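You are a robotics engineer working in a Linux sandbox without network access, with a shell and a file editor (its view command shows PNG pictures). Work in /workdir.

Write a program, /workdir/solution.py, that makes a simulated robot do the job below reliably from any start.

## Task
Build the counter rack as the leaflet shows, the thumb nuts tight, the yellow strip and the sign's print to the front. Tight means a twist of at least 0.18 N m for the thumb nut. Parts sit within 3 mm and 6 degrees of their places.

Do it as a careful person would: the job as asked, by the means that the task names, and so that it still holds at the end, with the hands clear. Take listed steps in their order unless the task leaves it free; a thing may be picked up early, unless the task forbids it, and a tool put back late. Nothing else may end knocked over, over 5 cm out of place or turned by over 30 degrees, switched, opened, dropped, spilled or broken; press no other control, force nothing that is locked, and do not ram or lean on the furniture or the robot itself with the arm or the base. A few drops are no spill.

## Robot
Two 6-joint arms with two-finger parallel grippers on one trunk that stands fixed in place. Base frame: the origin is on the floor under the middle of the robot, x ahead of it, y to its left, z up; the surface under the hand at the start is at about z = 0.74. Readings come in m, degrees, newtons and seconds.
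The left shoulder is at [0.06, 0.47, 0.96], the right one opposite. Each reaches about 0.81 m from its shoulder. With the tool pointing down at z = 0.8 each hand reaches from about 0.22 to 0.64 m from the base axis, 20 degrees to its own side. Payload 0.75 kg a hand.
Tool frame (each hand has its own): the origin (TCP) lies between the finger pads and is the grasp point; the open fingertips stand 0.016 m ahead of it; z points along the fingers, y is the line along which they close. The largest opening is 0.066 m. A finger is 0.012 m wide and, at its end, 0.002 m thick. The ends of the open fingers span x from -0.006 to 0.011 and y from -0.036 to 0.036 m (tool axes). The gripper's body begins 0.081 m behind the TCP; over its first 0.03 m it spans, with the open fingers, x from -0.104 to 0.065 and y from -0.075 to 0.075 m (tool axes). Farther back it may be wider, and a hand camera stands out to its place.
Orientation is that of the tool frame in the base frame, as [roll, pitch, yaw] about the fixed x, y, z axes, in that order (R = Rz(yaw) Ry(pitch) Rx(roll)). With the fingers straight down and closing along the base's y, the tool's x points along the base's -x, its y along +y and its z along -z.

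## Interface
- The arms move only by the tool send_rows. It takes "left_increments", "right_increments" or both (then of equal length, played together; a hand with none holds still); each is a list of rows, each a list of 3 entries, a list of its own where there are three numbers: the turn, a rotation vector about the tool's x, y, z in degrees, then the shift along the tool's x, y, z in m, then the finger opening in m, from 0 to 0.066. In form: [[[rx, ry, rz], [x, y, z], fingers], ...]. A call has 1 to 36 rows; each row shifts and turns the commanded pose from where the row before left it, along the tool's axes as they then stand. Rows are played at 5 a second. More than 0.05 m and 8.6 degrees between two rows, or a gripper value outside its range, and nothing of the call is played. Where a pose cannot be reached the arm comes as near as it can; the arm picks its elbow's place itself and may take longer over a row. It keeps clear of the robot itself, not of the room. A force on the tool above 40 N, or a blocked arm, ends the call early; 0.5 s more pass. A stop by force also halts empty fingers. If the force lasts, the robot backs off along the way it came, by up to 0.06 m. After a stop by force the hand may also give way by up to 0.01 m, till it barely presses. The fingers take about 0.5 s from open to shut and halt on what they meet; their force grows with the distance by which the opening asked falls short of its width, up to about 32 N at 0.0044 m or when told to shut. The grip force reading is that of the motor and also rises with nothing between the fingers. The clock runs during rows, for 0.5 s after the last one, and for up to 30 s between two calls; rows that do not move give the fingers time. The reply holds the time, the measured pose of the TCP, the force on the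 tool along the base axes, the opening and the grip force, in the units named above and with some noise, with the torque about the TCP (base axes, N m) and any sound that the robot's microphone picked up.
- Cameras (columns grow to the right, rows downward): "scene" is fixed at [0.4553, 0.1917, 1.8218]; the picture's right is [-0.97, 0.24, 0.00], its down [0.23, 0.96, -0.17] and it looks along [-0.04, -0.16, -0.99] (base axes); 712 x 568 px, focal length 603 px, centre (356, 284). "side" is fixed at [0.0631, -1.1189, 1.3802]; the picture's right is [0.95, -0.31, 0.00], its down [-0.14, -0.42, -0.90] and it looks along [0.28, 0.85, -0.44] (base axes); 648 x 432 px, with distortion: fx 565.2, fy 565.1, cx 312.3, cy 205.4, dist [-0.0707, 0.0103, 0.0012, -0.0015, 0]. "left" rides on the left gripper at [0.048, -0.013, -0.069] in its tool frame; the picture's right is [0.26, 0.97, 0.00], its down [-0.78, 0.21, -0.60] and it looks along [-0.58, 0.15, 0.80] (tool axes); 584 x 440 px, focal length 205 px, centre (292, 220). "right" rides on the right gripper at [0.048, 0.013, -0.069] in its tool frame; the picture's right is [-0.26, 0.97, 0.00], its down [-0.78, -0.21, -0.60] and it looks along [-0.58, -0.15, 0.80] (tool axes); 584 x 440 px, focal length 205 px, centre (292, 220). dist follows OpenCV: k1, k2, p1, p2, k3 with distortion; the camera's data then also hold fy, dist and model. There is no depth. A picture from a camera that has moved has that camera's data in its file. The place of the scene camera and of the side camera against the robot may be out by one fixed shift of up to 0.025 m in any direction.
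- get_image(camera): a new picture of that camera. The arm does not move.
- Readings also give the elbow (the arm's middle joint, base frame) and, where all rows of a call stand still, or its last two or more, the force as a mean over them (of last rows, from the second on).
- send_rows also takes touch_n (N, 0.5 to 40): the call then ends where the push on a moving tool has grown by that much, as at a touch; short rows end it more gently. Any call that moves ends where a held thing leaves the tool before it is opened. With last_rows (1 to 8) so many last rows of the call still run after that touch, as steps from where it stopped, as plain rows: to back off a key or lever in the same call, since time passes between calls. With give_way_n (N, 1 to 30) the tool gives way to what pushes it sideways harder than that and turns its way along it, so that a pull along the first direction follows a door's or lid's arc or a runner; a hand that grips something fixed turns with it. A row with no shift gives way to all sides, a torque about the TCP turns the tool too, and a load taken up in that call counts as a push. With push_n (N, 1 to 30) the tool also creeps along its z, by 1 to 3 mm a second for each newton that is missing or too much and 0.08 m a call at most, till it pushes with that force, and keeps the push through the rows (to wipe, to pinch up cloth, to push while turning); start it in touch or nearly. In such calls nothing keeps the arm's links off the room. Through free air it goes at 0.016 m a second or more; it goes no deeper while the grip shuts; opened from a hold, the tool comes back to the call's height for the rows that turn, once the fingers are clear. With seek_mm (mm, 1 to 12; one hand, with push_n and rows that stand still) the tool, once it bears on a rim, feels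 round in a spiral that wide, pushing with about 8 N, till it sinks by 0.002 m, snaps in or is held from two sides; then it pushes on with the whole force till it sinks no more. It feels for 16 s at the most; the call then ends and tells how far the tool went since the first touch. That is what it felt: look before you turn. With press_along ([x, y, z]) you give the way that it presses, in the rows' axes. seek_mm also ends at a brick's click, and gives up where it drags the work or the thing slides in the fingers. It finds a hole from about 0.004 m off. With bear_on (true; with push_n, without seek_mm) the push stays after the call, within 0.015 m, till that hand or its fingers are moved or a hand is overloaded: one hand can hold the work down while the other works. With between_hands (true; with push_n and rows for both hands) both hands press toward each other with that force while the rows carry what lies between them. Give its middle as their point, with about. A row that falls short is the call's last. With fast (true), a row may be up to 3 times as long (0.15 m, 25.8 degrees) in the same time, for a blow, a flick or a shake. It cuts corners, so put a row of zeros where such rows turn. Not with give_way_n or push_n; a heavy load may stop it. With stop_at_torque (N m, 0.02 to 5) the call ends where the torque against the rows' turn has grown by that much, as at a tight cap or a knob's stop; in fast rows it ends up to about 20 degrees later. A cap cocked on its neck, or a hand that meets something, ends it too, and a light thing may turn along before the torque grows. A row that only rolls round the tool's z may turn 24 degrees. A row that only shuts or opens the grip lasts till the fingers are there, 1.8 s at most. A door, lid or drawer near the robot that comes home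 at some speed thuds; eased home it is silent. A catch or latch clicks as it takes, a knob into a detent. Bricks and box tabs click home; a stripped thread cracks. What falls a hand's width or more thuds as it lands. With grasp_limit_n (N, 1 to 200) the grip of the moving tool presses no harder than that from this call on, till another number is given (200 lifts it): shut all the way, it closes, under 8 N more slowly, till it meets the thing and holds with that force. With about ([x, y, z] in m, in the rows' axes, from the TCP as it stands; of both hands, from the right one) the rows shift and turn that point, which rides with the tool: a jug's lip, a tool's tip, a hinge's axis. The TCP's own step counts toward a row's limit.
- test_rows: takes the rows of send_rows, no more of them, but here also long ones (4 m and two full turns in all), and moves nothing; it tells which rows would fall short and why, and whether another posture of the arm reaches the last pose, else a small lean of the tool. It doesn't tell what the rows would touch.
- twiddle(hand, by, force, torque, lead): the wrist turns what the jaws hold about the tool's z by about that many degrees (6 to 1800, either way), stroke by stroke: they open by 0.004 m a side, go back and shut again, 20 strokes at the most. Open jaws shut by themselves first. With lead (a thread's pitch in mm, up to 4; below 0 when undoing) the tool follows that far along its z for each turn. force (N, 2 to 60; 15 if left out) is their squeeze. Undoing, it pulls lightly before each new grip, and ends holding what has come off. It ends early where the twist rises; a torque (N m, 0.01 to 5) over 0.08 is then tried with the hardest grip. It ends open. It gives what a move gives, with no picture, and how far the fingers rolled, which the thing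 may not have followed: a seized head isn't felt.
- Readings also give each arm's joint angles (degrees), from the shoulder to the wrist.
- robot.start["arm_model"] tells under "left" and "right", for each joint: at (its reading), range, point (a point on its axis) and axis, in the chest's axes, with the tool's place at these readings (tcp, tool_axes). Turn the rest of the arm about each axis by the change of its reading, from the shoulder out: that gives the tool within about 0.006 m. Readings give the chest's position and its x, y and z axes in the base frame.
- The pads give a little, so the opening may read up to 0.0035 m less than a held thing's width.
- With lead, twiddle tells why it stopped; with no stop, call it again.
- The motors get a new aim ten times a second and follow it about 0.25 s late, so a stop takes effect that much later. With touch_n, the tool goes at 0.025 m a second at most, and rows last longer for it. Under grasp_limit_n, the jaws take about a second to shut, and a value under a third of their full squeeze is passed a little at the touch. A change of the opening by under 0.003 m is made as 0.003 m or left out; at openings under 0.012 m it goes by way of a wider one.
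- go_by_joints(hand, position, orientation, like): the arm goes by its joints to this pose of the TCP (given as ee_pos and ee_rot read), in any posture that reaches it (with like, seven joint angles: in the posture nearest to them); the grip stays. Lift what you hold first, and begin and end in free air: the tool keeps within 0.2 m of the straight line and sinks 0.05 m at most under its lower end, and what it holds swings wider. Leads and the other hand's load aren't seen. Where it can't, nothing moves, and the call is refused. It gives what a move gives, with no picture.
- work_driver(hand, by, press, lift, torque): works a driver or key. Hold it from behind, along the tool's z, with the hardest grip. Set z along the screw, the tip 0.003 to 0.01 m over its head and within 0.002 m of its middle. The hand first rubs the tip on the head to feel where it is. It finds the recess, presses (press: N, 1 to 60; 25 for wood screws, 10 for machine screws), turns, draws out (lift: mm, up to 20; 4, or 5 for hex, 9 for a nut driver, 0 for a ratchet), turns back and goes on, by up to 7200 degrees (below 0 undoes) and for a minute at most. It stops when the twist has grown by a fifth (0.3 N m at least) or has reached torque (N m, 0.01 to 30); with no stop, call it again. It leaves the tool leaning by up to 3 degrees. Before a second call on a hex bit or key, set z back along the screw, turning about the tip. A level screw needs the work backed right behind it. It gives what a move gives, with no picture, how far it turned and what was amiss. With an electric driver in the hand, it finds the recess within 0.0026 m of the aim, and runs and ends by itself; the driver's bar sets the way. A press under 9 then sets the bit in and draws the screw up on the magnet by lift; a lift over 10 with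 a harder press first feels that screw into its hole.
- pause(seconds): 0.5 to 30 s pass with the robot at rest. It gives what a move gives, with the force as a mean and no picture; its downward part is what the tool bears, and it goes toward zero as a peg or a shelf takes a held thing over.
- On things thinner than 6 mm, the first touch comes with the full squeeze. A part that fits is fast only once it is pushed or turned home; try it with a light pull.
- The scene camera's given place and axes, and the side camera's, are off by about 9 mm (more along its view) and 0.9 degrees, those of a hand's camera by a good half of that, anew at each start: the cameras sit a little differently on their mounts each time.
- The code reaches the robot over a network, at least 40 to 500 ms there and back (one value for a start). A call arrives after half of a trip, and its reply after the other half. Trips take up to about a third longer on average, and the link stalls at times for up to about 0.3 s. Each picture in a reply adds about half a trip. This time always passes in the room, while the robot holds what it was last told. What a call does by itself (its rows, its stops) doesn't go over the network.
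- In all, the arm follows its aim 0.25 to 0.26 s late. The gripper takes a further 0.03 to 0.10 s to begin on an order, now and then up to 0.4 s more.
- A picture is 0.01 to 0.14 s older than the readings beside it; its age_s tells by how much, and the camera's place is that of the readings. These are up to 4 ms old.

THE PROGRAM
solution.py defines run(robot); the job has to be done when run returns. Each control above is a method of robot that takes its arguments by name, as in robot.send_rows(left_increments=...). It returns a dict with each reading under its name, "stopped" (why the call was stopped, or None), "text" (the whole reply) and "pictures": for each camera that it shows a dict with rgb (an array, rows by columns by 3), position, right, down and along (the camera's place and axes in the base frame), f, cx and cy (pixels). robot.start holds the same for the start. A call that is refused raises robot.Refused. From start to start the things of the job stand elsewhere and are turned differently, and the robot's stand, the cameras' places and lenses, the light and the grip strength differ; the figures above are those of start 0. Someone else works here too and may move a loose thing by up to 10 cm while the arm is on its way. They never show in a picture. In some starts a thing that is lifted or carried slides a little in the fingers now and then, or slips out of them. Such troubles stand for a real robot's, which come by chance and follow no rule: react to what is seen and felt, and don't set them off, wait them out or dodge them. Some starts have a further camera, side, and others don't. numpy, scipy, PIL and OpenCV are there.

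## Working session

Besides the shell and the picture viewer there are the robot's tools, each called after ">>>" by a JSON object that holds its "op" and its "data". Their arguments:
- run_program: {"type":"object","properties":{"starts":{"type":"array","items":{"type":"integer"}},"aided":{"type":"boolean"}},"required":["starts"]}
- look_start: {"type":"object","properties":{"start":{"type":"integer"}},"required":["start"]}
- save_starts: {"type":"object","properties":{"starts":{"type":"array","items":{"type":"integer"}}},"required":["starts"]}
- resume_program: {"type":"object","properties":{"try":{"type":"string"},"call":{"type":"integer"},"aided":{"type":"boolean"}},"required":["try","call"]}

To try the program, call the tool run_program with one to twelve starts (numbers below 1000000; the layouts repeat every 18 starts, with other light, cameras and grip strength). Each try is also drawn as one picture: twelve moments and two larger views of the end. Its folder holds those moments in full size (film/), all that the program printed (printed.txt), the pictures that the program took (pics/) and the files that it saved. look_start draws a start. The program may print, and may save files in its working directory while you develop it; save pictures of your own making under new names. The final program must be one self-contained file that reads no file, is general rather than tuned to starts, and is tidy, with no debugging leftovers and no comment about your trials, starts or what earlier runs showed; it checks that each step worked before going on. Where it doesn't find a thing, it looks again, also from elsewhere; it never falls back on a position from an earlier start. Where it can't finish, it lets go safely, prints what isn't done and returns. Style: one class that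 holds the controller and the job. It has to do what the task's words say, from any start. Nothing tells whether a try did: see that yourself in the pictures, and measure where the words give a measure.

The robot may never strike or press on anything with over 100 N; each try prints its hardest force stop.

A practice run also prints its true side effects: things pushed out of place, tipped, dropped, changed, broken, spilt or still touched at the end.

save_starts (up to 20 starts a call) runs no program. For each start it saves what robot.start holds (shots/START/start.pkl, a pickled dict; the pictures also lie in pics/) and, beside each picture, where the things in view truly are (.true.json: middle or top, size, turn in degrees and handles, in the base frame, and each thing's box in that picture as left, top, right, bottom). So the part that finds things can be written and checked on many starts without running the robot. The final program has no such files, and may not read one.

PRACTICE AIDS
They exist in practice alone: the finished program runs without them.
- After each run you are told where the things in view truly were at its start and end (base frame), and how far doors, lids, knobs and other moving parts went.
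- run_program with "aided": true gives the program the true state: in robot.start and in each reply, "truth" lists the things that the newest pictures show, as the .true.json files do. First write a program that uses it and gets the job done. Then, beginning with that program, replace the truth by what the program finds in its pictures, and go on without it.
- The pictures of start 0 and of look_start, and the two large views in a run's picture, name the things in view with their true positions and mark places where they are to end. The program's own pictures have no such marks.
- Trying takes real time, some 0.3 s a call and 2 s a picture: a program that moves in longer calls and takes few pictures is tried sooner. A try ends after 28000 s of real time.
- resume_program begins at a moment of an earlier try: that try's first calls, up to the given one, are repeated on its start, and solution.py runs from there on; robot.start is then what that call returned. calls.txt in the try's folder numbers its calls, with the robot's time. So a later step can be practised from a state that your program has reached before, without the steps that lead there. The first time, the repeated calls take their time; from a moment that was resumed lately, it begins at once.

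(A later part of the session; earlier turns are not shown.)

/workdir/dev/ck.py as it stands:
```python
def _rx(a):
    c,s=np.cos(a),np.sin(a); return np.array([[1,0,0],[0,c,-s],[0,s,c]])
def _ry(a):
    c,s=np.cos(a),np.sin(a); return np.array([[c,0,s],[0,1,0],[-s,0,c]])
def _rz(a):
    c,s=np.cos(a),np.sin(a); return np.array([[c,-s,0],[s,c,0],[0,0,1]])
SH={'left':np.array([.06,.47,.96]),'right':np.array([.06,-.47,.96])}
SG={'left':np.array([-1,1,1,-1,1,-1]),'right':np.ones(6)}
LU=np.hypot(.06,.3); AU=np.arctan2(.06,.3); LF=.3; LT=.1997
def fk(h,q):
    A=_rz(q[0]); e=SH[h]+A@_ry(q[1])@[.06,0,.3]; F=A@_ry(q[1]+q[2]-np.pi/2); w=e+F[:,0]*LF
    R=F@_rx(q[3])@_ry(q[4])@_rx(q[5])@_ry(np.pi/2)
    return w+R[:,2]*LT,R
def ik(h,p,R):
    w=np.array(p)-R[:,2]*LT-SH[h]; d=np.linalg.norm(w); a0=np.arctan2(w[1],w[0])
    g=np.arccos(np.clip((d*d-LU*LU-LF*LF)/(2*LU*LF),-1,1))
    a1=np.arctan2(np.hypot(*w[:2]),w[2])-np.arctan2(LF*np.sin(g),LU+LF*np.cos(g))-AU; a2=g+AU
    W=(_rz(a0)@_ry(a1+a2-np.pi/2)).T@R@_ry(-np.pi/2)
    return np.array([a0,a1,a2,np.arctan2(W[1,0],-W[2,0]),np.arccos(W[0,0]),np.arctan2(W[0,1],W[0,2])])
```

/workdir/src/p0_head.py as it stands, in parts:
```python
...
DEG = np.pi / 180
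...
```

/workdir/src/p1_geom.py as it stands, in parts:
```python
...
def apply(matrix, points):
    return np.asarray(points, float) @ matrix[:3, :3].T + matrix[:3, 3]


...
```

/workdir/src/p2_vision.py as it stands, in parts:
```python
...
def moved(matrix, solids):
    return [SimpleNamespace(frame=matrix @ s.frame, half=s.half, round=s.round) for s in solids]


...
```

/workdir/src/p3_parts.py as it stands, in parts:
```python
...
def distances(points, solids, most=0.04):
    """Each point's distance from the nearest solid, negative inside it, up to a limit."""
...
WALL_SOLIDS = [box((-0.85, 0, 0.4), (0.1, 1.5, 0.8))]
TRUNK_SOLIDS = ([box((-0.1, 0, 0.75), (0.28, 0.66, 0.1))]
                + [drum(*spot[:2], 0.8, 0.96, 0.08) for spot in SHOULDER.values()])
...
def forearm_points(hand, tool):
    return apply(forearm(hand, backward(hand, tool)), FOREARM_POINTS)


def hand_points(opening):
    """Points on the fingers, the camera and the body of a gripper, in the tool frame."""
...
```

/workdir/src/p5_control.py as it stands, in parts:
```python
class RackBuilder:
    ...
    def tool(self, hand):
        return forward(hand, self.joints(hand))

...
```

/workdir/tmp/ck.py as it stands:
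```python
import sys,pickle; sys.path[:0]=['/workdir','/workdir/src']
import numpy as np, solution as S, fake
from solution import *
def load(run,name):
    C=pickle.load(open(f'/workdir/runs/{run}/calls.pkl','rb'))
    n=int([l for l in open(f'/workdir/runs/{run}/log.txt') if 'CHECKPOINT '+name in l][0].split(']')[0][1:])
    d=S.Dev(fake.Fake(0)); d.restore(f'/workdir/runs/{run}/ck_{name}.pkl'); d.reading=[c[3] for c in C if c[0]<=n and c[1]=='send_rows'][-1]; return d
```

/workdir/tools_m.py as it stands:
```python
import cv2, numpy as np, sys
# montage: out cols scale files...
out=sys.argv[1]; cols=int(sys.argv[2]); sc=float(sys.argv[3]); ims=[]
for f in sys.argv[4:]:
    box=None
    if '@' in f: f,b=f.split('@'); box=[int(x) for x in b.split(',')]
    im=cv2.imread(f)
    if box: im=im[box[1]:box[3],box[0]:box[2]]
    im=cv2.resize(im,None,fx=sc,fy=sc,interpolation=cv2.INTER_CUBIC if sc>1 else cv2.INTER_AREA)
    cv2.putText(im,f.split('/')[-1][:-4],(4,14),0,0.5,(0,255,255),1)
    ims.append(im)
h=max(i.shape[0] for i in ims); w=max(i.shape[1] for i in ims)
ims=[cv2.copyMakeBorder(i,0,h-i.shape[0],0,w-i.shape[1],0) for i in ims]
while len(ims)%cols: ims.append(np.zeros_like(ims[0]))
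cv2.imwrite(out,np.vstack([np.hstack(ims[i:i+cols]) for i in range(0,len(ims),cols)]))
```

```bash
cd /workdir/runs; sed -n '/===== nut 3/,$p' 035_start71/log.txt | cut -c1-230 | head -90
```

```text
[539] ===== nut 3 t 1448.1 cpu 191
[539] PICK nut right cost 0.3 lean 0 0 [ 18.  27. 109.  -0.  44.   3.] [ 44.  43.  51.  -0.  87. -16.] to [ 0.4519 -0.0896  0.8902]
[541]   fit ['right'] nut 26 0.96 strain 0.3 [-0.1 -0.9  0.1  0.  -0.   0. ] sd [0.7 0.2 1.4]
[546] settle right True 4 [-3.   3.4 -0.4] -> [ 1.4 -0.1 -0.8] [-0.1 -0.3 -0.1]
[550]   fit ['right'] nut 22 0.92 strain 0.2 [ 0.1 -0.1  0.  -0.2  0.3 -0. ] sd [0.6 0.4 0.8]
[550]   held [ 1.4 -0.  -0.5 -0.2 -0.1  0. ] open 0.0262 [([0.438, -0.347, 0.785], 90.0, 0, [0.769, 0.8])]
[554]   fit ['right'] nut 21 0.88 strain 0.7 [-0.2  0.2 -0.2  0.2  1.2 -0. ] sd [0.6 0.4 0.8]
[554]   fit ['right'] pan 129 0.68 strain 1.0 [ 1.2 -1.1  0.4 -0.3 -0.1 -0. ] sd [0.2 0.3 0.5]
[554]   stud [2.3 1.8 0. ]
[558] settle right True 3 [0.3 0.9 1.3] -> [ 0.1 -0.3 -0.3] [0.2 0.  0. ]
[559] LOWER 1 of 2 6.0 F [3.7, 3.3, 6.0]
[560] DIP top [446.9 -85.5 894.5] rest [ 1.3  2.3 -1.3] F [3.7, 3.3, 6.0] (array([ 88.,  45., 169.]), 'tilt', 1, 'yaw', -135, [0.894, 0.925])
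[563]   fit ['right'] nut 24 1.0 strain 0.6 [-0.2  0.3 -0.3  0.7  0.5 -0. ] sd [0.6 0.3 0.8]
[563]   fit ['right'] pan 135 0.6 strain 0.4 [ 0.   0.2  0.1 -0.1 -0.   0.1] sd [0.2 0.2 0.5]
[563]   stud [2.7 1.7 0. ]
[568] settle right True 4 [ 0.  -0.8 -0.2] -> [-0.2 -0.1 -0.1] [-0.1  0.2  0. ]
[569] LOWER 1 of 1 9.0 F [-6.7, -5.2, 8.0]
[570] DIP top [453.7 -89.  893.3] rest [ 1.2  1.2 -4.1] F [-6.7, -5.2, 8.0] (array([ 93.,  51., 165.]), 'tilt', 1, 'yaw', -135, [0.89, 0.921])
[574]   fit ['right'] nut 2 0.05 strain 0.6 [-0.6 -0.1  0.6  0.  -0.  -0. ] sd [1.1 0.7 1.2]
[574]   fit ['right'] nut 2 0.05 strain 0.6 [-0.6 -0.1  0.6  0.  -0.   0. ] sd [1.1 0.7 1.2]
[574] FAULT the nut doesn't stay on the stud ['fit_nut', 'start_nut']
[579] SURVEY edge 0.28400000000000003 leaflet [0.704 0.02 ] [('base', [1, 2, 0, 0]), ('pan', [3, 3, 0, 0]), ('post board', [0.48, -0.262, 0.752]), ('sign board', [0.605, 0.374, 0.757]), ('nut', [1, 2, 0]), ('nut', [2, 1, 0]), ('nu
[579] PICK nut right cost 0.6 lean 0 0 [-15.  28. 110.  -0.  41.  15.] [44. 43. 50. -0. 87. -1.] to [ 0.4526 -0.0889  0.89  ]
[581]   fit ['right'] nut 38 1.0 strain 0.5 [-0.4 -1.2 -0.3 -0.  -0.  -0. ] sd [0.5 0.5 1.4]
[585] settle right True 3 [-4.   0.4 -1. ] -> [ 0.   1.1 -0.6] [ 0.1 -0.6 -0.1]
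[589]   fit ['right'] nut 23 1.0 strain 0.8 [-0.   0.4  0.6  0.3 -0.1 -0. ] sd [0.6 0.3 0.8]
[589]   held [-0.7 -0.2 -0.9  0.3  0.5  0. ] open 0.0262 [([0.441, -0.576, 0.774], 127.0, 1, [0.758, 0.79])]
[591]   fit ['right'] nut 14 0.61 strain 0.4 [-0.1 -0.   0.2 -0.4  0.1 -0. ] sd [0.9 0.4 0.8]
[591]   fit ['right'] nut 15 0.65 strain 1.1 [ 3.2 -0.4 -2.  -0.7  0.5  0. ] sd [1.  0.5 1.4]
[591]   fit ['right'] nut 14 0.61 strain 0.4 [ 0.5 -0.1  0.7 -0.5 -0.2 -0. ] sd [1.7 0.5 1.5]
[591]   fit ['right'] nut 15 0.58 strain 2.3 [-1.   2.8  4.2  5.  -2.5 -0. ] sd [1.5 0.9 1.6]
[591]   fit ['right'] nut 6 0.23 strain 0.3 [-0.8  0.4  0.3  0.5 -0.4 -0. ] sd [1.4 0.5 2.6]
[591]   fit ['right'] nut 9 0.3 strain 1.0 [ 5.6 -0.4 -1.1 -0.5 -4.2  0. ] sd [1.1 0.7 2.7]
[591]   fit ['right'] pan 105 0.62 strain 0.9 [ 1.7 -1.2  0.3  0.1  0.2 -0.4] sd [0.2 0.1 0.4]
[591]   stud [2.7 2.  0. ]
[595] settle right True 3 [-3.1  5.2 11.3] -> [ 0.7  0.1 -2.6] [ 0.1 -0.1  0. ]
[596] LOWER 1 of 2 4.5 F [2.9, 4.1, 16.6]
[597] DIP top [448.5 -84.1 894.1] rest [ 0.   2.3 -2.1] F [2.9, 4.1, 16.6] (array([ 87.7,  41.5, 169. ]), 'tilt', 1, 'yaw', -69, [0.893, 0.925])
[600]   fit ['right'] nut 13 0.57 strain 0.6 [ 0.1  0.3  0.4  0.2  0.2 -0. ] sd [0.9 0.6 0.8]
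[600]   fit ['right'] nut 17 0.74 strain 1.5 [ 3.7 -1.1 -2.4 -2.6 -2.4  0. ] sd [1.  0.7 1.5]
[600]   fit ['right'] nut 20 0.8 strain 1.3 [ 2.7 -1.   1.5 -2.3 -5.   0. ] sd [1.2 0.5 1.3]
[600]   fit ['right'] nut 12 0.41 strain 1.6 [ 4.  -2.1 -1.5 -3.3 -5.7  0. ] sd [1.3 0.5 2.3]
[600]   fit ['right'] nut 9 0.35 strain 0.5 [ 0.4  0.1 -0.1  0.3 -2.6  0. ] sd [1.3 0.7 2.6]
[600]   fit ['right'] nut 10 0.31 strain 1.1 [ 1.6 -2.  -1.8 -2.4 -2.6  0. ] sd [1.3 0.9 2.7]
[600]   fit ['right'] pan 85 0.59 strain 0.4 [0.1 0.7 0.6 0.  0.  0.3] sd [0.3 0.2 0.6]
[600]   stud [1.8 2.6 0. ]
[606] settle right True 5 [ 0.9  2.  15.5] -> [ 0.1  0.6 -2.3] [ 0.2 -0.1 -0. ]
[607] LOWER 1 of 1 10.0 F [-4.5, -5.0, 10.3]
[608] DIP top [453.8 -88.3 892. ] rest [ 0.5 -0.2 -7.3] F [-4.5, -5.0, 10.3] (array([ 92.8,  46.4, 167. ]), 'tilt', 88, 'yaw', -134, [0.888, 0.926])
[611]   fit ['right'] nut 6 0.24 strain 1.5 [-2.1  0.4  0.7  0.3  1.  -0. ] sd [0.7 0.6 0.8]
[611]   fit ['right'] nut 9 0.38 strain 0.3 [ 1.1  0.1  0.4  0.1 -1.3 -0. ] sd [1.1 0.9 1.6]
[611]   fit ['right'] nut 6 0.24 strain 1.4 [-0.4  0.   4.   0.  -2.1 -0. ] sd [1.3 1.1 1.6]
[611]   fit ['right'] nut 11 0.44 strain 2.0 [-2.5  1.7  0.2  2.3  8.9 -0.2] sd [1.2 0.6 1.7]
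[611]   fit ['right'] nut 5 0.2 strain 0.4 [-1.2 -0.2  1.2 -0.3  0.6  0. ] sd [2.1 0.7 2. ]
[611]   fit ['right'] nut 11 0.35 strain 3.0 [-9.8  5.2  3.2  6.6  5.4 -0.6] sd [1.2 0.9 2.2]
[611]   fit ['right'] pan 72 0.64 strain 0.9 [-0.2 -0.1 -0.7  0.   0.2  0.5] sd [0.2 0.2 0.5]
[611]   stud [ 3.4 -1.   0. ]
[613] settle right True 1 [-1.4  3.4 -6.9] -> [ 0.2 -0.3 -1.7] [ 0.   0.1 -0.3]
[614] LOWER 1 of 1 11.9 F [1.9, 2.2, 5.9]
[615] DIP top [456.  -91.4 892. ] rest [ 1.7 -0.6 -8.6] F [1.9, 2.2, 5.9] (array([ 96.,  56., 166.]), 'tilt', 88, 'yaw', -134, [0.887, 0.925])
[618]   fit ['right'] nut 7 0.28 strain 1.4 [-2.3 -0.1  0.5 -0.3  1.3  0. ] sd [0.7 0.6 0.8]
[618]   fit ['right'] nut 10 0.4 strain 0.9 [ 0.5 -0.9  0.2 -2.4  0.8  0.2] sd [1.  0.8 1.7]
[618]   fit ['right'] nut 8 0.32 strain 1.5 [-0.5 -0.7  4.  -1.6 -1.6  0.1] sd [1.1 0.9 1.6]
[618]   fit ['right'] nut 9 0.36 strain 1.5 [-0.4  1.8 -0.   2.5  3.4 -0.3] sd [2.2 0.8 1.6]
[618]   fit ['right'] nut 3 0.12 strain 0.4 [-1.3  0.2  1.1  0.2  0.7 -0. ] sd [2.5 1.6 2. ]
[618]   fit ['right'] nut 1 0.03 strain 0.1 [-0.7 -0.1 -0.  -0.2  0.4  0. ] sd [3.1 1.9 3. ]
[618]   fit ['right'] pan 86 0.69 strain 0.7 [ 0.1 -0.1 -0.5  0.1  0.2  0.3] sd [0.2 0.2 0.4]
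[618]   stud [ 2.9 -0.8  0. ]
[619] settle right True 0 [-0.5  0.2  0.8] -> [-0.5  0.2  0.8] [ 0.2  0.1 -0.4]
[620] LOWER 1 of 1 11.4 F [0.7, 2.3, 3.9]
[621] DIP top [457.2 -91.  892. ] rest [-0.3 -0.2 -5.6] F [0.7, 2.3, 3.9] (array([ 95.,  55., 169.]), 'tilt', 88, 'yaw', -133, [0.89, 0.928])
[625]   fit ['right'] nut 8 0.21 strain 0.3 [ 0.3 -0.4  0.1  0.  -0.   0. ] sd [0.7 0.6 1.2]
[625]   fit ['right'] nut 8 0.21 strain 0.3 [ 0.3 -0.4  0.1  0.  -0.   0. ] sd [0.7 0.6 1.2]
[625] FAULT the nut doesn't stay on the stud ['fit_nut', 'start_nut']
[630] SURVEY edge 0.28400000000000003 leaflet [0.704 0.02 ] [('base', [1, 2, 0, 1]), ('pan', [2, 2, 0, 1]), ('post board', [0.48, -0.262, 0.752]), ('sign board', [0.605, 0.374, 0.757]), ('nut', [0, 1, 0]), ('nut', [1, 1, 0]), ('nu
[634] nut examined True [2, 3, -2] tilt 91 [([0.463, -0.096, 0.9], 141.0, 101, [0.878, 0.922])]
[634] FAULT there is no grip for a nut ['fit_nut', 'start_nut', 'fetch_nut', 'move_nut']
[639] SURVEY edge 0.28400000000000003 leaflet [0.704 0.02 ] [('base', [1, 2, 0, 1]), ('pan', [2, 2, 0, 1]), ('post board', [0.48, -0.262, 0.752]), ('sign board', [0.605, 0.374, 0.757]), ('nut', [0, 1, 0]), ('nut', [1, 1, 0]), ('nu
[639] FAULT there is no grip for a nut ['fit_nut', 'start_nut', 'fetch_nut', 'move_nut']
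[642] SURVEY edge 0.28400000000000003 leaflet [0.704 0.02 ] [('base', [1, 2, 0, 1]), ('pan', [2, 2, 0, 1]), ('post board', [0.48, -0.262, 0.752]), ('sign board', [0.605, 0.373, 0.757]), ('nut', [0, 1, 0]), ('nut', [1, 1, 0]), ('nu
[642] FAULT there is no grip for a nut ['fit_nut', 'start_nut', 'fetch_nut', 'move_nut']
[642] CHECKPOINT nut3
[642] ===== clearing the hands t 1718.6 cpu 257
[642] CHECKPOINT clearingthehands
```

```bash
cd /workdir/runs/035_start71; ls s*.jpg; python3 /workdir/tools_m.py /workdir/tmp/a.png 6 1 $(ls s*.jpg); python3 /workdir/tools_m.py /workdir/tmp/b.png 2 0.7 v554_pan.jpg v563_pan.jpg v574_nut.jpg v591_pan.jpg; grep -n "stud \|DIP" log.txt | cut -c1-200
```

```text
s379.jpg
s389.jpg
s473.jpg
s484.jpg
s554.jpg
s563.jpg
s591.jpg
s600.jpg
s611.jpg
s618.jpg
434:[379]   stud [0.8 0.9 0. ]
437:[386] DIP top [458.5 104.9 892.5] rest [ 2.4 -2.1 -0.1] F [11.5, -11.7, 17.6] (array([-99.,  58., 169.]), 'tilt', 1, 'yaw', 60, [0.894, 0.925])
440:[389]   stud [0.9 0.8 0. ]
443:[394] DIP top [452.3 101.2 892.4] rest [ 0.9 -1.2 -4. ] F [9.1, -9.5, 13.1] (array([-96.,  50., 165.]), 'tilt', 1, 'yaw', 59, [0.89, 0.921])
483:[473]   stud [ 0.8 -1.8  0. ]
486:[481] DIP top [362.4 102.6 892.5] rest [ 3.3 -2.3 -0. ] F [6.1, -6.5, 17.5] (array([-96., -39., 170.]), 'tilt', 1, 'yaw', 120, [0.894, 0.925])
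489:[484]   stud [ 2.  -1.8  0. ]
492:[491] DIP top [357.5  98.5 892.4] rest [ 0.2 -0.3 -4. ] F [0.9, -2.8, 9.2] (array([-94., -46., 165.]), 'tilt', 1, 'yaw', 120, [0.89, 0.921])
528:[554]   stud [2.3 1.8 0. ]
531:[560] DIP top [446.9 -85.5 894.5] rest [ 1.3  2.3 -1.3] F [3.7, 3.3, 6.0] (array([ 88.,  45., 169.]), 'tilt', 1, 'yaw', -135, [0.894, 0.925])
534:[563]   stud [2.7 1.7 0. ]
537:[570] DIP top [453.7 -89.  893.3] rest [ 1.2  1.2 -4.1] F [-6.7, -5.2, 8.0] (array([ 93.,  51., 165.]), 'tilt', 1, 'yaw', -135, [0.89, 0.921])
540:[574] FAULT the nut doesn't stay on the stud ['fit_nut', 'start_nut']
554:[591]   stud [2.7 2.  0. ]
557:[597] DIP top [448.5 -84.1 894.1] rest [ 0.   2.3 -2.1] F [2.9, 4.1, 16.6] (array([ 87.7,  41.5, 169. ]), 'tilt', 1, 'yaw', -69, [0.893, 0.925])
565:[600]   stud [1.8 2.6 0. ]
568:[608] DIP top [453.8 -88.3 892. ] rest [ 0.5 -0.2 -7.3] F [-4.5, -5.0, 10.3] (array([ 92.8,  46.4, 167. ]), 'tilt', 88, 'yaw', -134, [0.888, 0.926])
576:[611]   stud [ 3.4 -1.   0. ]
579:[615] DIP top [456.  -91.4 892. ] rest [ 1.7 -0.6 -8.6] F [1.9, 2.2, 5.9] (array([ 96.,  56., 166.]), 'tilt', 88, 'yaw', -134, [0.887, 0.925])
587:[618]   stud [ 2.9 -0.8  0. ]
590:[621] DIP top [457.2 -91.  892. ] rest [-0.3 -0.2 -5.6] F [0.7, 2.3, 3.9] (array([ 95.,  55., 169.]), 'tilt', 88, 'yaw', -133, [0.89, 0.928])
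593:[625] FAULT the nut doesn't stay on the stud ['fit_nut', 'start_nut']
```

View /workdir/tmp/a.png

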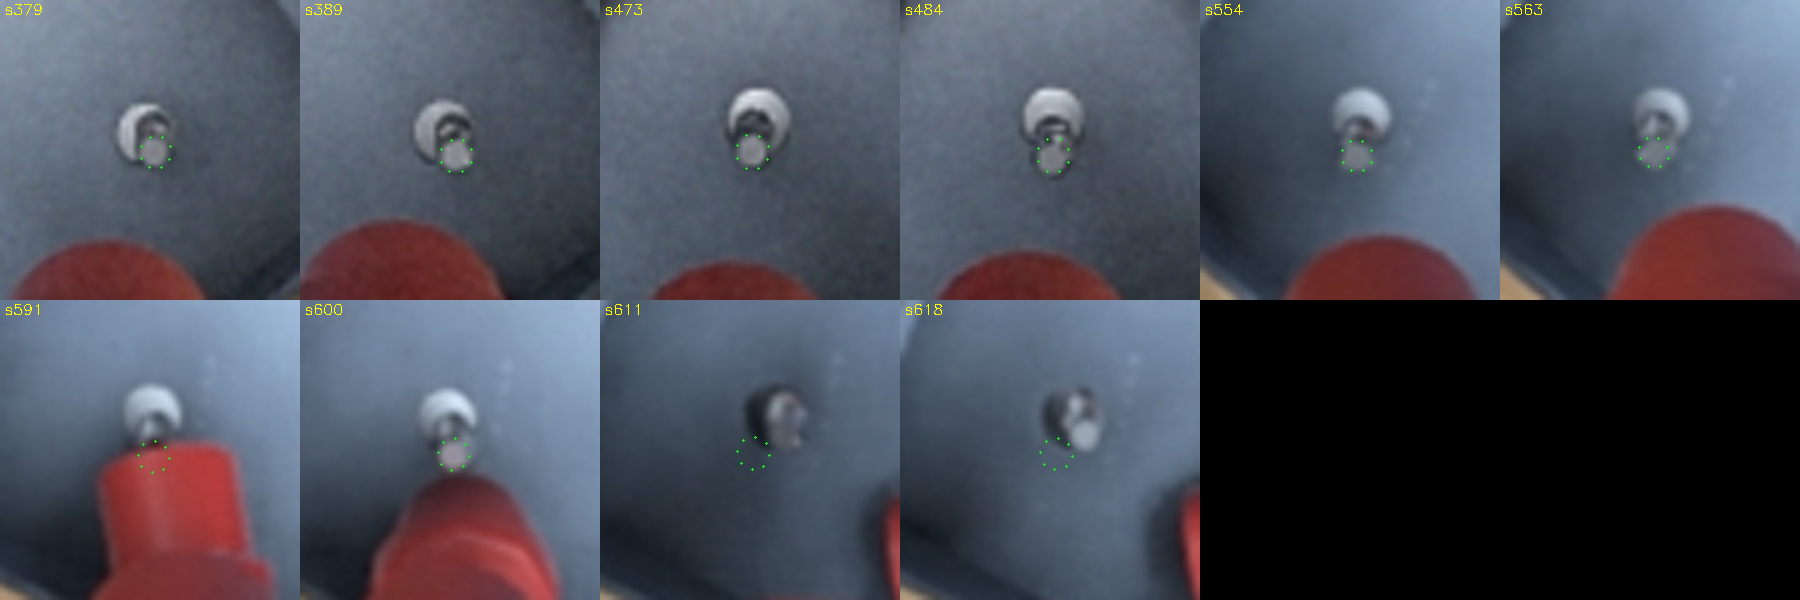

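View /workdir/tmp/b.png

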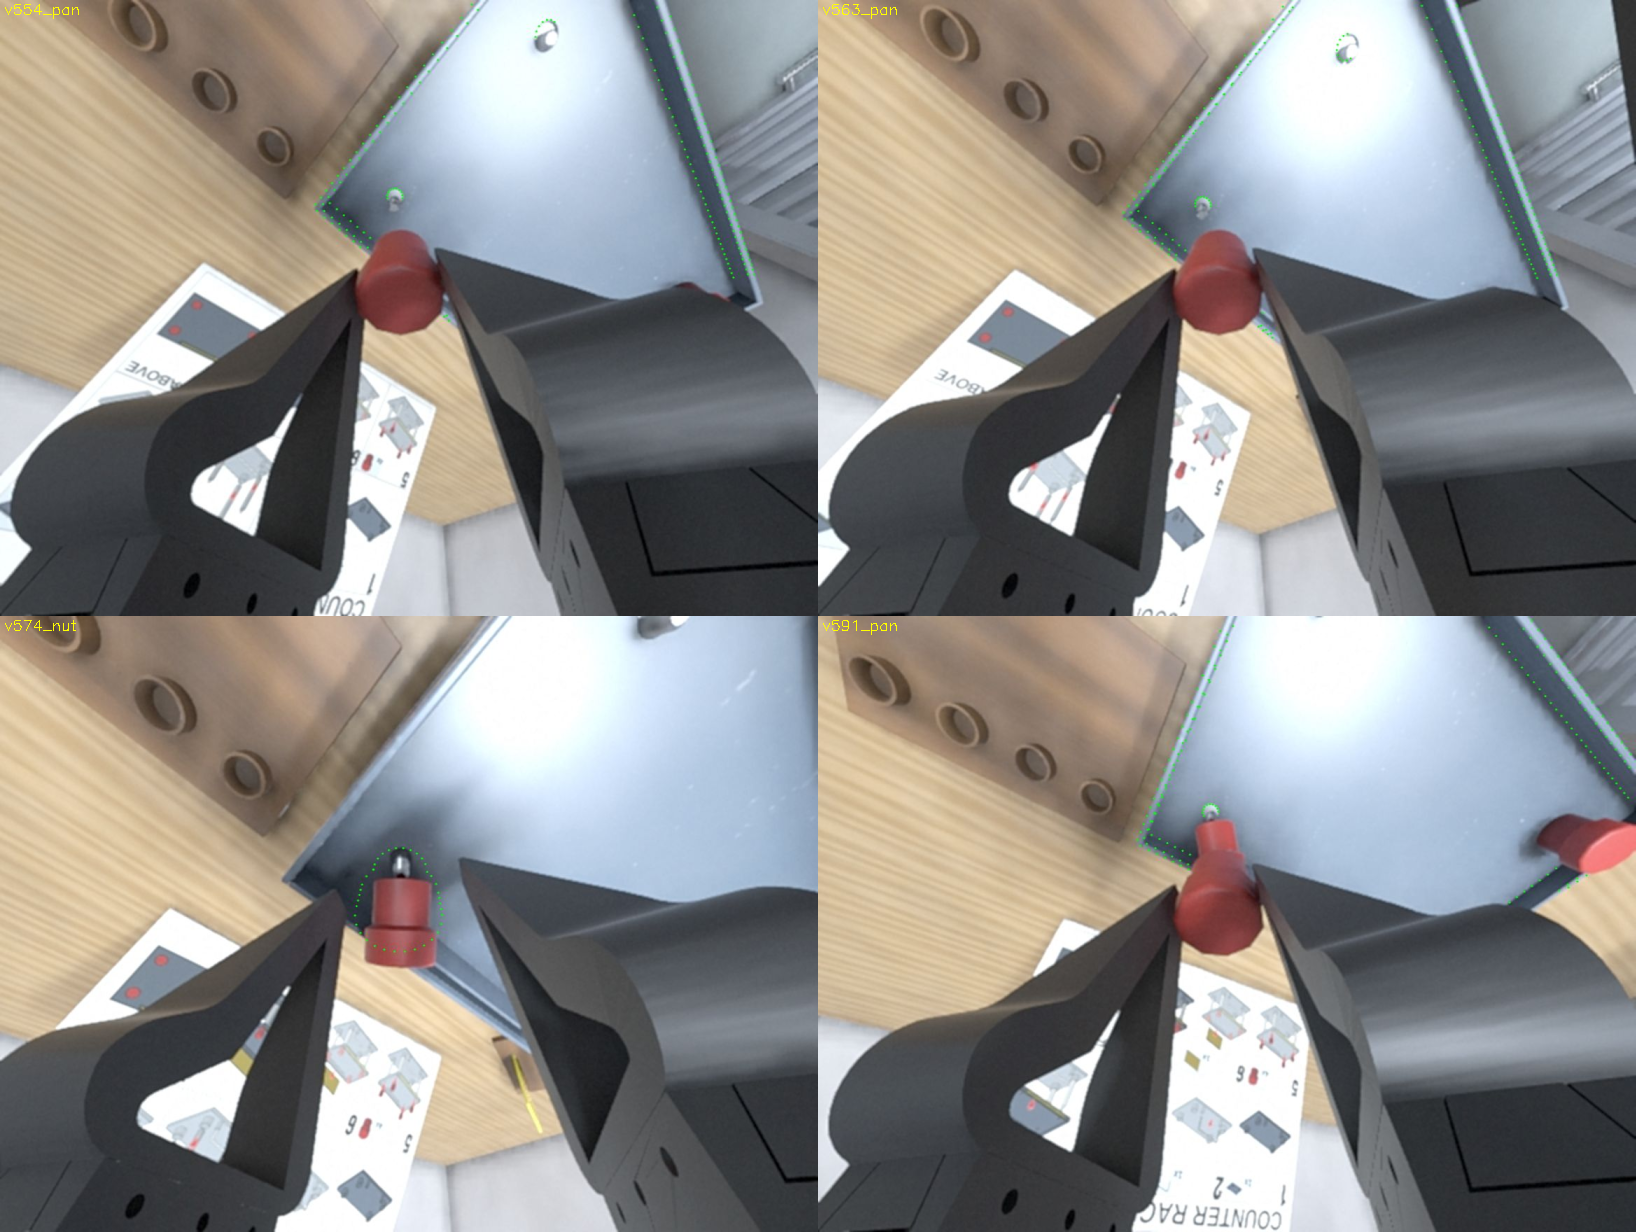

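```bash
cd /workdir/src; cat p3b_survey.py
```

```text
# A plan is a picture redrawn from above, with a cell for each spot of the table.
CELL = 0.004
PLAN_CORNER, PLAN_SHAPE = np.array([0.1, -0.7]), (210, 375)


def make_plan(view, height):
    """The view's colours against those of the table, and which cells are seen and lie on the table."""
    spots = np.c_[PLAN_CORNER + CELL * grid(*map(np.arange, PLAN_SHAPE)), np.full(np.prod(PLAN_SHAPE), height)]
    pixels = project(view, spots)
    seen = in_sight(view, pixels).reshape(PLAN_SHAPE)
    tone = sample(view.tone, pixels.reshape(*PLAN_SHAPE, 2))
    warm = seen & (tone @ BLUE < np.quantile((tone @ BLUE)[seen], 0.3))
    tone -= np.median(tone[warm], 0)
    wood = seen & (np.abs(tone @ BLUE) < 0.14) & (tone @ RED < 0.12)
    top = cv2.convexHull(np.argwhere(max(patches(wood, 5), key=np.sum))[:, ::-1].astype(np.int32))
    table = cv2.fillConvexPoly(np.zeros(PLAN_SHAPE, np.uint8), top, 1) > 0
    return SimpleNamespace(tone=tone, seen=seen, wood=wood, table=table, spots=spots.reshape(*PLAN_SHAPE, 3))


def patches(mask, least):
    """The connected regions of a mask that are at least this many cells wide."""
    count, labels = cv2.connectedComponents(cv2.morphologyEx(mask.astype(np.uint8), cv2.MORPH_OPEN,
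                                                             np.ones((least, least), np.uint8)))
    return [labels == label for label in range(1, count)]


def within_table(plan, margin):
    """The cells that lie this far inside the table's edges; a margin below zero takes in cells outside."""
    inside = plan.table.astype(np.uint8)
    return CELL * (cv2.distanceTransform(inside, cv2.DIST_L2, 3) - cv2.distanceTransform(1 - inside, cv2.DIST_L2, 3)) > margin


def best_rectangle(plan, contrast, step, half, taken):
    """The place of the rectangle whose sides best follow edges of this contrast, away from what is taken.

    The edges' flux through the sides is summed up as their divergence over the area.
    """
    image = cv2.GaussianBlur(plan.tone @ contrast, (0, 0), 1.2)
    room = distances(plan.spots.reshape(-1, 3), taken).reshape(PLAN_SHAPE)
    change = np.array(np.gradient(image)) * plan.seen * (room > 6 * MM)
    change /= np.hypot(np.hypot(*change), step / 6)
    flux = -np.gradient(change[0], axis=0) - np.gradient(change[1], axis=1)
    blocked = (room < -2 * MM) | ~within_table(plan, -0.08)
    image = (flux * CELL / (4 * sum(half)) - blocked * CELL ** 2 / np.prod(half)).astype(np.float32)
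    outside = ~within_table(plan, 0.03)
    offsets, best = CELL * (grid(np.arange(81), np.arange(81)) - 40), (-np.inf, None)
    for yaw in np.arange(-180, 0, 3) * DEG:
        beyond = (np.abs(offsets @ turn(2, yaw)[:2, :2]) - half).max(1).reshape(81, 81)
        scores = cv2.filter2D(image, -1, np.clip(0.5 - beyond / CELL, 0, 1)) - outside
        if scores.max() > best[0]:
            best = scores.max(), shift(*plan.spots.reshape(-1, 3)[scores.argmax(), :2], TABLE) @ turn(2, yaw)
    return best[1]


def footprint(place, half):
    return moved(place, [box((0, 0, 0), (*half[:2], 0.3))])


def footprints(parts):
    """Tall boxes over the spots of the table that these parts take up."""
    boxes = []
    for part in parts:
        frame = level(part.place)
        points = apply(inverse(frame) @ part.place, part.points)
        low, high = points.min(0), points.max(0)
        boxes += footprint(frame @ pose((low + high) / 2), (high - low) / 2)
    return boxes


def red_spots(view):
    """The middles of the red patches in a view, the largest first, with their areas in pixels."""
    redness = view.tone @ RED
    red = (redness - np.median(redness) > 0.3) & view.free
    return sorted(((patch.sum(), np.argwhere(patch).mean(0)[::-1]) for patch in patches(red, 4)),
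                  key=lambda spot: -spot[0])


def disc_points(radius, spacing):
    steps = np.arange(-radius, radius, spacing) + spacing / 2
    points = grid(steps, steps, [0])
    return points[norm(points) < radius]


def find_stud(view, near):
    """The middle of a stud's top, on the level of a point that is about over the middle of its hole.

    The top is an even, light disc. The stud's flank is darker than the post's shoulder, which shows in the hole.
    """
    light, circle = (view.tone @ (BRIGHT - BLUE / 2)).astype(np.float32), ring(np.zeros(3), MM, ANY)[:, :3]
    offsets, cells = disc_points(3.1 * MM, 0.12 * MM), disc_points(4.3 * MM, 0.4 * MM)
    jut = (POST_TOP - POST_SHOULDER - PAN_FLOOR) * UP

    def around(spots, radius):
        return sample(light, project(view, spots[:, None] + radius * circle))

    holes = near - jut + offsets
    rims = np.tanh(np.abs(around(holes, 4.2) - around(holes, 5.6)) / 0.15).mean(1)
    hole = holes[np.argmax(rims - (norm(offsets) / 0.008) ** 2)]
    tops, gap = hole + jut + offsets, on_plane(view, project(view, hole), near[2])
    core, inner, outer = (around(tops, radius) for radius in (0.6, 1.6, 2.9))
    discs = np.tanh((inner - outer) / 0.15).mean(1) - 3 * np.hstack([core, inner]).std(1)
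    tones = sample(light, project(view, gap + cells[None]))[0]
    away, slant = gap + cells - tops[:, None], 1.3 * (gap - hole - jut)
    along = np.clip(away @ slant / (slant @ slant + 1e-9), 0, 1)
    shoulder = norm(away - along[..., None] * slant) > STUD_RADIUS
    signs = np.where(shoulder, 1, -1) * (norm(away) > 2.4 * MM)
    return tops[np.argmax(discs + 0.9 * signs @ (tones - tones.mean()) / (tones.std() + 1e-3) / len(cells))]


def table_edge(plan):
    """How far ahead of the robot the table begins."""
    middle = plan.wood & plan.table & (np.abs(plan.spots[..., 1]) < 0.3)
    return PLAN_CORNER[0] + CELL * np.quantile(middle.argmax(0)[middle.any(0)], 0.3)


def table_spots(plan):
    """Spots in a coarse grid that lie well within the table."""
    spots = plan.spots[::12, ::16][within_table(plan, 0.056)[::12, ::16]]
    return np.array([spot for spot in spots if reachable_spot(spot)])


def leaflet_place(plan, edge):
    """The middle of the leaflet's foot, which is the near side of the largest white patch at the back of the table."""
    white = plan.seen & (plan.tone @ BLUE > 0.15) & (plan.tone @ BRIGHT > 0) & (np.abs(plan.spots[..., 1]) < 0.45)
    white = cv2.dilate((white & (plan.spots[..., 0] > edge + 0.35)).astype(np.uint8), np.ones((3, 3), np.uint8))
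    spots = plan.spots[max(patches(white, 5), key=np.sum, default=white > 0)]
    if len(spots) * CELL ** 2 < 0.004:
        raise RuntimeError("the leaflet isn't found")
    foot = spots[spots[:, 0] < np.quantile(spots[:, 0], 0.02) + 0.03]
    return shift(foot[:, 0].min(), (foot[:, 1].min() + foot[:, 1].max()) / 2, TABLE) @ turn(2, -np.pi / 2)


def reachable_spot(spot):
    return min(norm((spot - shoulder)[:2]) for shoulder in SHOULDER.values()) < 0.75 and spot[0] > 0.15


# The base's state on the table is its x, y and heading.
FACING = -np.pi / 2
STUD_HANDS = ["left" if x < 0 else "right" for x, _ in SOCKETS]


def lying_at(state):
    return shift(state[0], state[1], TABLE) @ turn(2, state[2])


def laid_out(states, points):
    """Points of the base's plate for each of several states."""
    spots = np.array(points)[:, :2] @ [1, 1j] * np.exp(1j * states[:, 2:]) + states[:, :2] @ [[1], [1j]]
    return np.stack([spots.real, spots.imag, np.full(spots.shape, TABLE + PLATE / 2)], -1)


def crowding(states, solids):
    """A cost for each state that rises as the base comes near one of the solids."""
    corners = grid((-HALF_LENGTH, HALF_LENGTH), (-HALF_DEPTH, HALF_DEPTH))
    rim = laid_out(states, np.vstack([corners, rectangle(np.zeros(3), HALF_LENGTH, HALF_DEPTH, ANY, 0.014)[:, :2]]))
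    gaps = distances(rim.reshape(-1, 3), solids, 0.025).reshape(len(states), -1).min(1)
    return ((0.025 - gaps) / 0.012) ** 2 + np.maximum(0.008 - gaps, 0) / MM


def base_route(place, others, edge):
    """States that take the base to where it faces the robot and a hand can stand upright over each stud.

    It turns on the spot, where there is room for that. The route is empty if the base stands well already.
    """
    solids = footprints(others)
    start = np.array([*place[:2, 3], FACING + wrap(heading(place[:3, 0]) - FACING)])
    goals = np.vstack([start, grid(edge + np.arange(0.06, 0.2, 0.007), np.arange(-0.1, 0.22, 0.007),
                                   FACING + np.arange(-12, 13, 4) * DEG)])
    studs = laid_out(goals, SOCKETS)
    stretch = norm((studs - [SHOULDER[hand] for hand in STUD_HANDS])[..., :2]).max(1)
    overhang = edge + 0.036 - studs[..., 0].min(1)
    costs = ((np.maximum(stretch - 0.55, 0) / 0.016) ** 2 + (np.maximum(overhang, 0) / 0.012) ** 2
             + ((goals[:, 2] - FACING) / (20 * DEG)) ** 2 + 5 * norm(goals[:, :2] - start[:2]))
    shortlist = np.r_[0, np.flatnonzero(costs < costs.min() + 30)]
    goals, costs = goals[shortlist], costs[shortlist] + crowding(goals[shortlist], solids)
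    if costs[0] < costs.min() + 1:
        return []
    goal, routes = goals[costs.argmin()], []
    for spot in goal[:2] + grid(np.arange(-0.02, 0.05, 0.01), np.arange(-0.06, 0.061, 0.008)):
        corners = np.array([start, (*spot, start[2]), (*spot, goal[2]), goal])
        sizes = norm(np.diff(corners, axis=0) * [1, 1, 0.12])
        states = np.vstack([np.linspace(a, b, 2 + int(size / 0.012))[1:]
                            for a, b, size in zip(corners, corners[1:], sizes)])
        crowd = crowding(states, solids)
        routes.append((crowd.max() + crowd.mean() + 10 * sizes.sum() + 300 * max(0, edge + 0.07 - spot[0]), states))
    return list(min(routes, key=lambda route: route[0])[1])
```

```bash
cd /workdir/tmp; cat tr.py; python3 tr.py 035_start71 right 'thumb nut' 562 576 | cut -c1-260; ls ../runs/035_start71/pics | tail -32 | head -20
```

```text
# tr.py RUN hand name a b : readings and the truth of one kind of thing
import sys,pickle,numpy as np
run,hand,name,a,b=sys.argv[1:6]; C=pickle.load(open(f'/workdir/runs/{run}/calls.pkl','rb'))
for n,call,kw,r in C:
    if int(a)<=n<=int(b):
        T=[(t['centre'],t['yaw'],t['tilt']) for t in r.get('truth') or [] if name in t['name']]
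        if call=='get_image': print(n,'img',kw['camera'],T)
        elif hand+'_increments' in kw: print(n,len(kw[hand+'_increments']),r[hand+'_ee_pos'],r[hand+'_ee_rot'],'F',r[hand+'_wrist_force'],r[hand+'_opening'],r[hand+'_gripper_force'],(r.get('stopped') or '')[28:60],r.get('heard') or '')
562 6 [0.4443, -0.0834, 0.9848] [-178.6, -1.5, -120.4] F [-9.2, -9.9, -3.1] 0.0262 33.6  
563 img right [([0.439, -0.574, 0.755], 127.0, 0), ([0.45, 0.1, 0.899], -82.0, 0), ([0.355, 0.099, 0.899], -20.0, 0), ([0.442, -0.084, 0.969], 135.0, 1)]
564 9 [0.4544, -0.0902, 0.9301] [-179.3, -0.8, -120.1] F [15.7, 15.2, 0.3] 0.0262 32.5  
565 8 [0.4549, -0.0894, 0.931] [-179.1, -0.9, -119.7] F [15.9, 16.8, 1.8] 0.0262 33.2  
566 8 [0.455, -0.0902, 0.9294] [-179.3, -1.0, -119.8] F [16.4, 15.6, 2.0] 0.0262 32.8  
567 8 [0.4541, -0.0884, 0.9314] [-179.0, -1.0, -119.8] F [14.8, 15.1, 0.7] 0.0262 32.7  
568 8 [0.4543, -0.0892, 0.9302] [-179.3, -1.2, -119.9] F [15.8, 16.6, 0.7] 0.0262 33.4  
569 7 [0.4554, -0.0882, 0.9212] [-179.2, -0.6, -119.9] F [-6.7, -5.2, 8.0] 0.0262 33.0  
570 img right [([0.439, -0.574, 0.755], 127.0, 0), ([0.45, 0.1, 0.899], -81.0, 0), ([0.355, 0.099, 0.899], -20.0, 0), ([0.453, -0.089, 0.905], 135.0, 1)]
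571 3 [0.4557, -0.0875, 0.9252] [-179.2, -0.6, -119.9] F [-11.6, -11.0, -4.5] 0.0262 32.4  
572 2 [0.4565, -0.0874, 0.9262] [-179.1, -0.4, -119.9] F [-1.0, -1.5, -0.7] 0.0423 0.0  
573 4 [0.4531, -0.0892, 0.922] [-178.4, -0.4, -119.9] F [15.4, 15.4, 2.1] 0.0423 0.0  
574 img right [([0.439, -0.574, 0.755], 127.0, 0), ([0.45, 0.1, 0.899], -82.0, 0), ([0.355, 0.099, 0.899], -20.0, 0), ([0.463, -0.079, 0.902], 131.0, 53)]
576 3 [0.4528, -0.0889, 0.9216] [-178.3, -0.2, -119.9] F [9.9, 10.3, 3.0] 0.0423 0.1  
640_right.json
640_right.png
648_right.json
648_right.png
650_right.json
650_right.png
656_right.json
656_right.png
659_right.json
659_right.png
667_right.json
667_right.png
670_right.json
670_right.png
675_right.json
675_right.png
678_right.json
678_right.png
681_right.json
681_right.png
```

```bash
cd /workdir/runs; ls 035_start66/pics | grep png | head -30 | tr '\n' ' '; echo; ls 035_start29/pics | grep png | tr '\n' ' '; cd /workdir/tmp; python3 tr.py 035_start29 left 'thumb nut' 66 72 | cut -c1-200; python3 - <<'EOF'
import pickle
C=pickle.load(open('/workdir/runs/035_start29/calls.pkl','rb'))
for n,call,kw,r in C:
    if n in(67,69,70): print(n,len(kw.get('left_increments',[])),r.get('left_joint angles'),r.get('left_elbow'),r.get('right_ee_pos'),r.get('left_wrist_torque'),r['text'][:300])
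EOF
```

```text
000_left.png 000_right.png 000_scene.png 000_side.png 006_scene.png 009_left.png 011_left.png 014_left.png 017_left.png 022_right.png 024_right.png 027_right.png 030_right.png 033_scene.png 034_scene.png 037_right.png 039_right.png 046_scene.png 049_right.png 051_right.png 058_scene.png 060_right.png 063_right.png 069_scene.png 071_right.png 074_right.png 080_scene.png 082_right.png 085_right.png 
000_left.png 000_right.png 000_scene.png 000_side.png 006_scene.png 009_left.png 011_left.png 014_left.png 017_left.png 022_right.png 024_right.png 027_right.png 030_right.png 033_scene.png 035_scene.png 038_right.png 040_right.png 043_right.png 045_right.png 048_right.png 050_right.png 053_right.png 055_right.png 058_right.png 063_right.png 066_right.png 074_right.png 076_right.png 080_left.png 086_left.png 104_left.png 66 2 [0.3454, -0.1932, 0.7835] [-175.0, 52.4, 124.0] F [-1.9, 7.9, 5.4] 0.0208 33.2  
67 5 [0.3445, -0.1917, 0.7952] [-175.4, 51.9, 123.8] F [5.7, -19.9, -9.7] 0.0208 32.8  
68 img left [([0.347, -0.191, 0.768], -157.0, 177), ([0.456, -0.203, 0.765], -153.0, 0), ([0.446, -0.271, 0.765], -99.0, 0), ([0.45, -0.352, 0.765], 78.0, 0)]
69 36 [0.4064, 0.5953, 0.8652] [179.8, -37.7, -90.6] F [0.4, 0.7, -6.8] 0.0208 32.6 ): the force on the tool passed  
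70 3 [0.4066, 0.5953, 0.8657] [179.9, -37.7, -90.7] F [2.1, 1.3, -7.0] 0.0208 33.6  
71 7 [0.4076, 0.595, 0.9236] [-178.9, -37.6, -91.7] F [-0.9, -1.4, -8.0] 0.0208 33.3  
67 5 [68.0, 62.1, 0.0, 53.6, -20.9, 13.4, 27.7] [0.1701, 0.1979, 1.0481] [0.3012, -0.6689, 1.0525] [-0.3, -0.11, -0.13] t: 192.5
left_ee_pos: [0.3445, -0.1917, 0.7952]
left_ee_rot: [-175.4, 51.9, 123.8]
left_wrist_force: [5.7, -19.9, -9.7]
left_wrist_torque: [-0.3, -0.11, -0.13]
left_opening: 0.0208
left_gripper_force: 32.8
left_joint angles: [68.0, 62.1, 0.0, 53.6, -20.9, 13.4, 27.7]
left_elbow: [0.1701, 0.1979, 1.0
69 36 [-35.4, 26.4, 0.0, 100.3, 30.1, 79.5, 41.3] [0.212, 0.578, 1.2019] [0.3011, -0.669, 1.0534] [0.28, -0.19, 0.08] t: 201.3
left_ee_pos: [0.4064, 0.5953, 0.8652]
left_ee_rot: [179.8, -37.7, -90.6]
left_wrist_force: [0.4, 0.7, -6.8]
left_wrist_torque: [0.28, -0.19, 0.08]
left_opening: 0.0208
left_gripper_force: 32.6
left_joint angles: [-35.4, 26.4, 0.0, 100.3, 30.1, 79.5, 41.3]
left_elbow: [0.212, 0.578, 1.2019]

70 3 [-35.4, 26.3, 0.0, 100.2, 30.1, 79.6, 41.3] [0.212, 0.578, 1.2019] [0.301, -0.669, 1.0533] [0.26, -0.16, 0.09] t: 202.6
left_ee_pos: [0.4066, 0.5953, 0.8657]
left_ee_rot: [179.9, -37.7, -90.7]
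left_wrist_force: [2.1, 1.3, -7.0]
left_mean force: [1.21, 0.71, -6.96]
left_wrist_torque: [0.26, -0.16, 0.09]
left_opening: 0.0208
left_gripper_force: 33.6
left_joint angles: [-35.4, 26.3, 0.0, 100.2, 30.1, 79.6, 41.3
```

View /workdir/runs/035_start29/film.png

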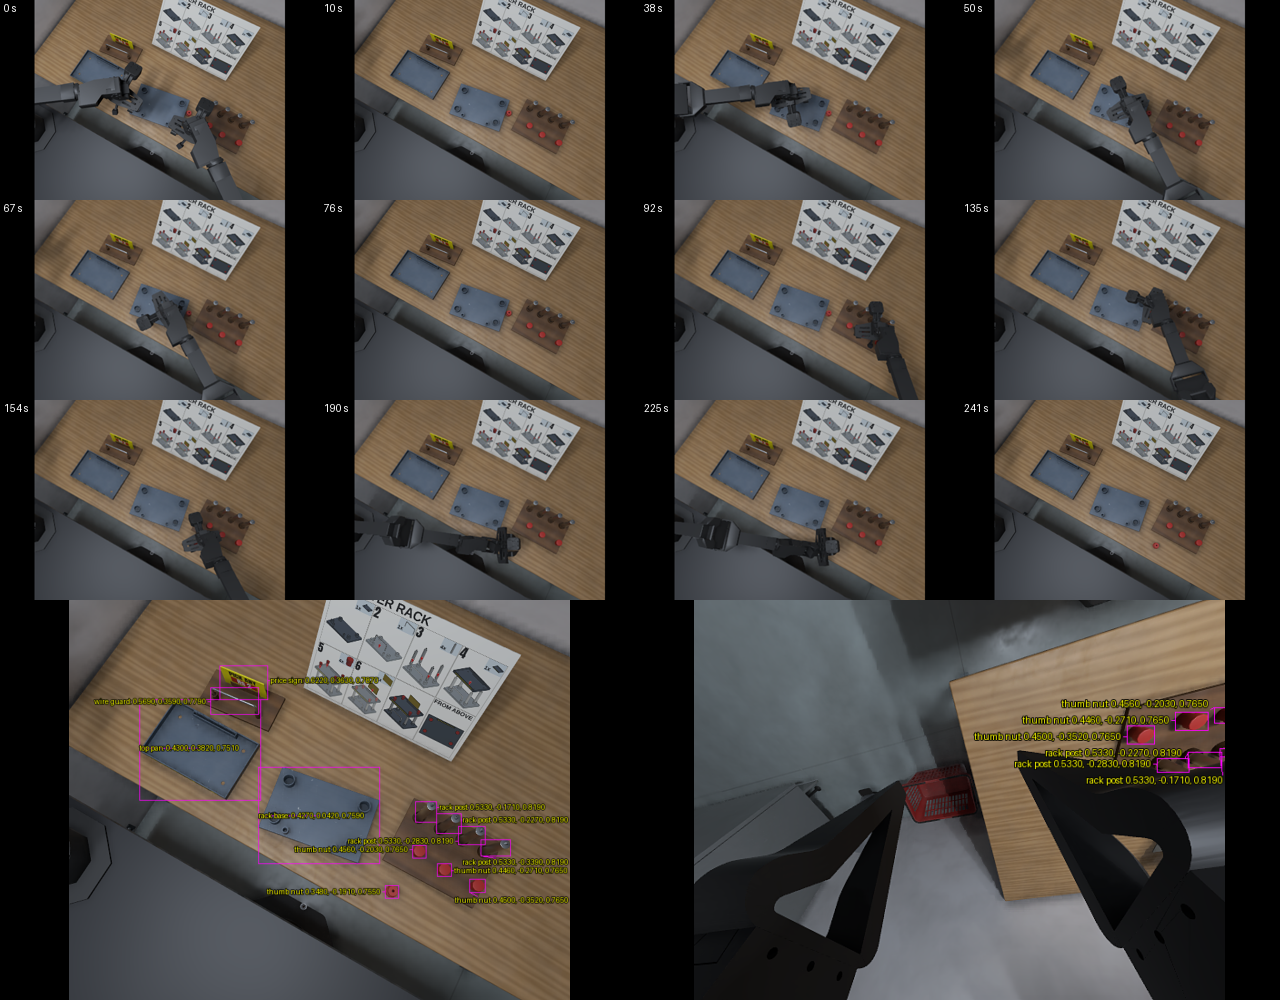

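```bash
cd /workdir/runs/035_start29; ls pics | grep png | tail -12 | tr '\n' ' '; grep -n "^9[0-9]\|^8[0-9]" calls.txt | cut -c1-150 | head -20; cd /workdir/tmp; python3 - <<'EOF'
import sys; sys.path[:0]=['/workdir','/workdir/src']
from ck import *
C=pickle.load(open('/workdir/runs/035_start29/calls.pkl','rb'))
d=load('035_start29','findingtheparts')
print(d.leaflet.place, {h:(a.offset/DEG).round(1) for h,a in d.arms.items()})
for n in (69,71):
    d.reading=[c[3] for c in C if c[0]==n][0]; t=d.tool('left')
    for name,P in (('hand',apply(t,hand_points(.02))),('fore',forearm_points('left',t))):
        print(n,name,P[P[:,1].argmax()],distances(P,moved(d.leaflet.place,WALL_SOLIDS),.2).min(),distances(P,TRUNK_SOLIDS,.2).min())
EOF
python3 /workdir/tools_m.py /workdir/tmp/a.png 2 1.2 /workdir/runs/035_start29/pics/006_scene.png /workdir/runs/035_start29/pics/000_side.png $(ls /workdir/runs/035_start29/pics/*_scene.png | tail -1)  $(ls /workdir/runs/035_start29/pics/*_left.png | tail -1)
```

```text
048_right.png 050_right.png 053_right.png 055_right.png 058_right.png 063_right.png 066_right.png 074_right.png 076_right.png 080_left.png 086_left.png 104_left.png 80:80 217.7 s send_rows
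81:81 218.7 s go_by_joints
82:82 225.5 s send_rows
83:83 225.6 s get_image
84:84 227.5 s send_rows
85:85 229.5 s send_rows
86:86 230.9 s send_rows
87:87 232.1 s send_rows
88:88 234.3 s send_rows
89:89 241.1 s send_rows
[[ 0.     1.     0.     0.692]
 [-1.     0.     0.     0.038]
 [ 0.     0.     1.     0.74 ]
 [ 0.     0.     0.     1.   ]] {'left': array([-0.8, -0.2,  0.7,  3.4,  2.3, -0.7]), 'right': array([ 0.1, -0.2, -0.2,  1.2,  1.9, -0.3])}
69 hand [0.3307 0.7635 0.9154] 0.02452831403581754 0.15484760846145512
69 fore [0.4009 0.7441 1.053 ] 0.043882360463832065 0.2
71 hand [0.3314 0.7638 0.973 ] 0.024221666962845417 0.17782001656658525
71 fore [0.3959 0.7409 1.1127] 0.04713050356888823 0.2
```

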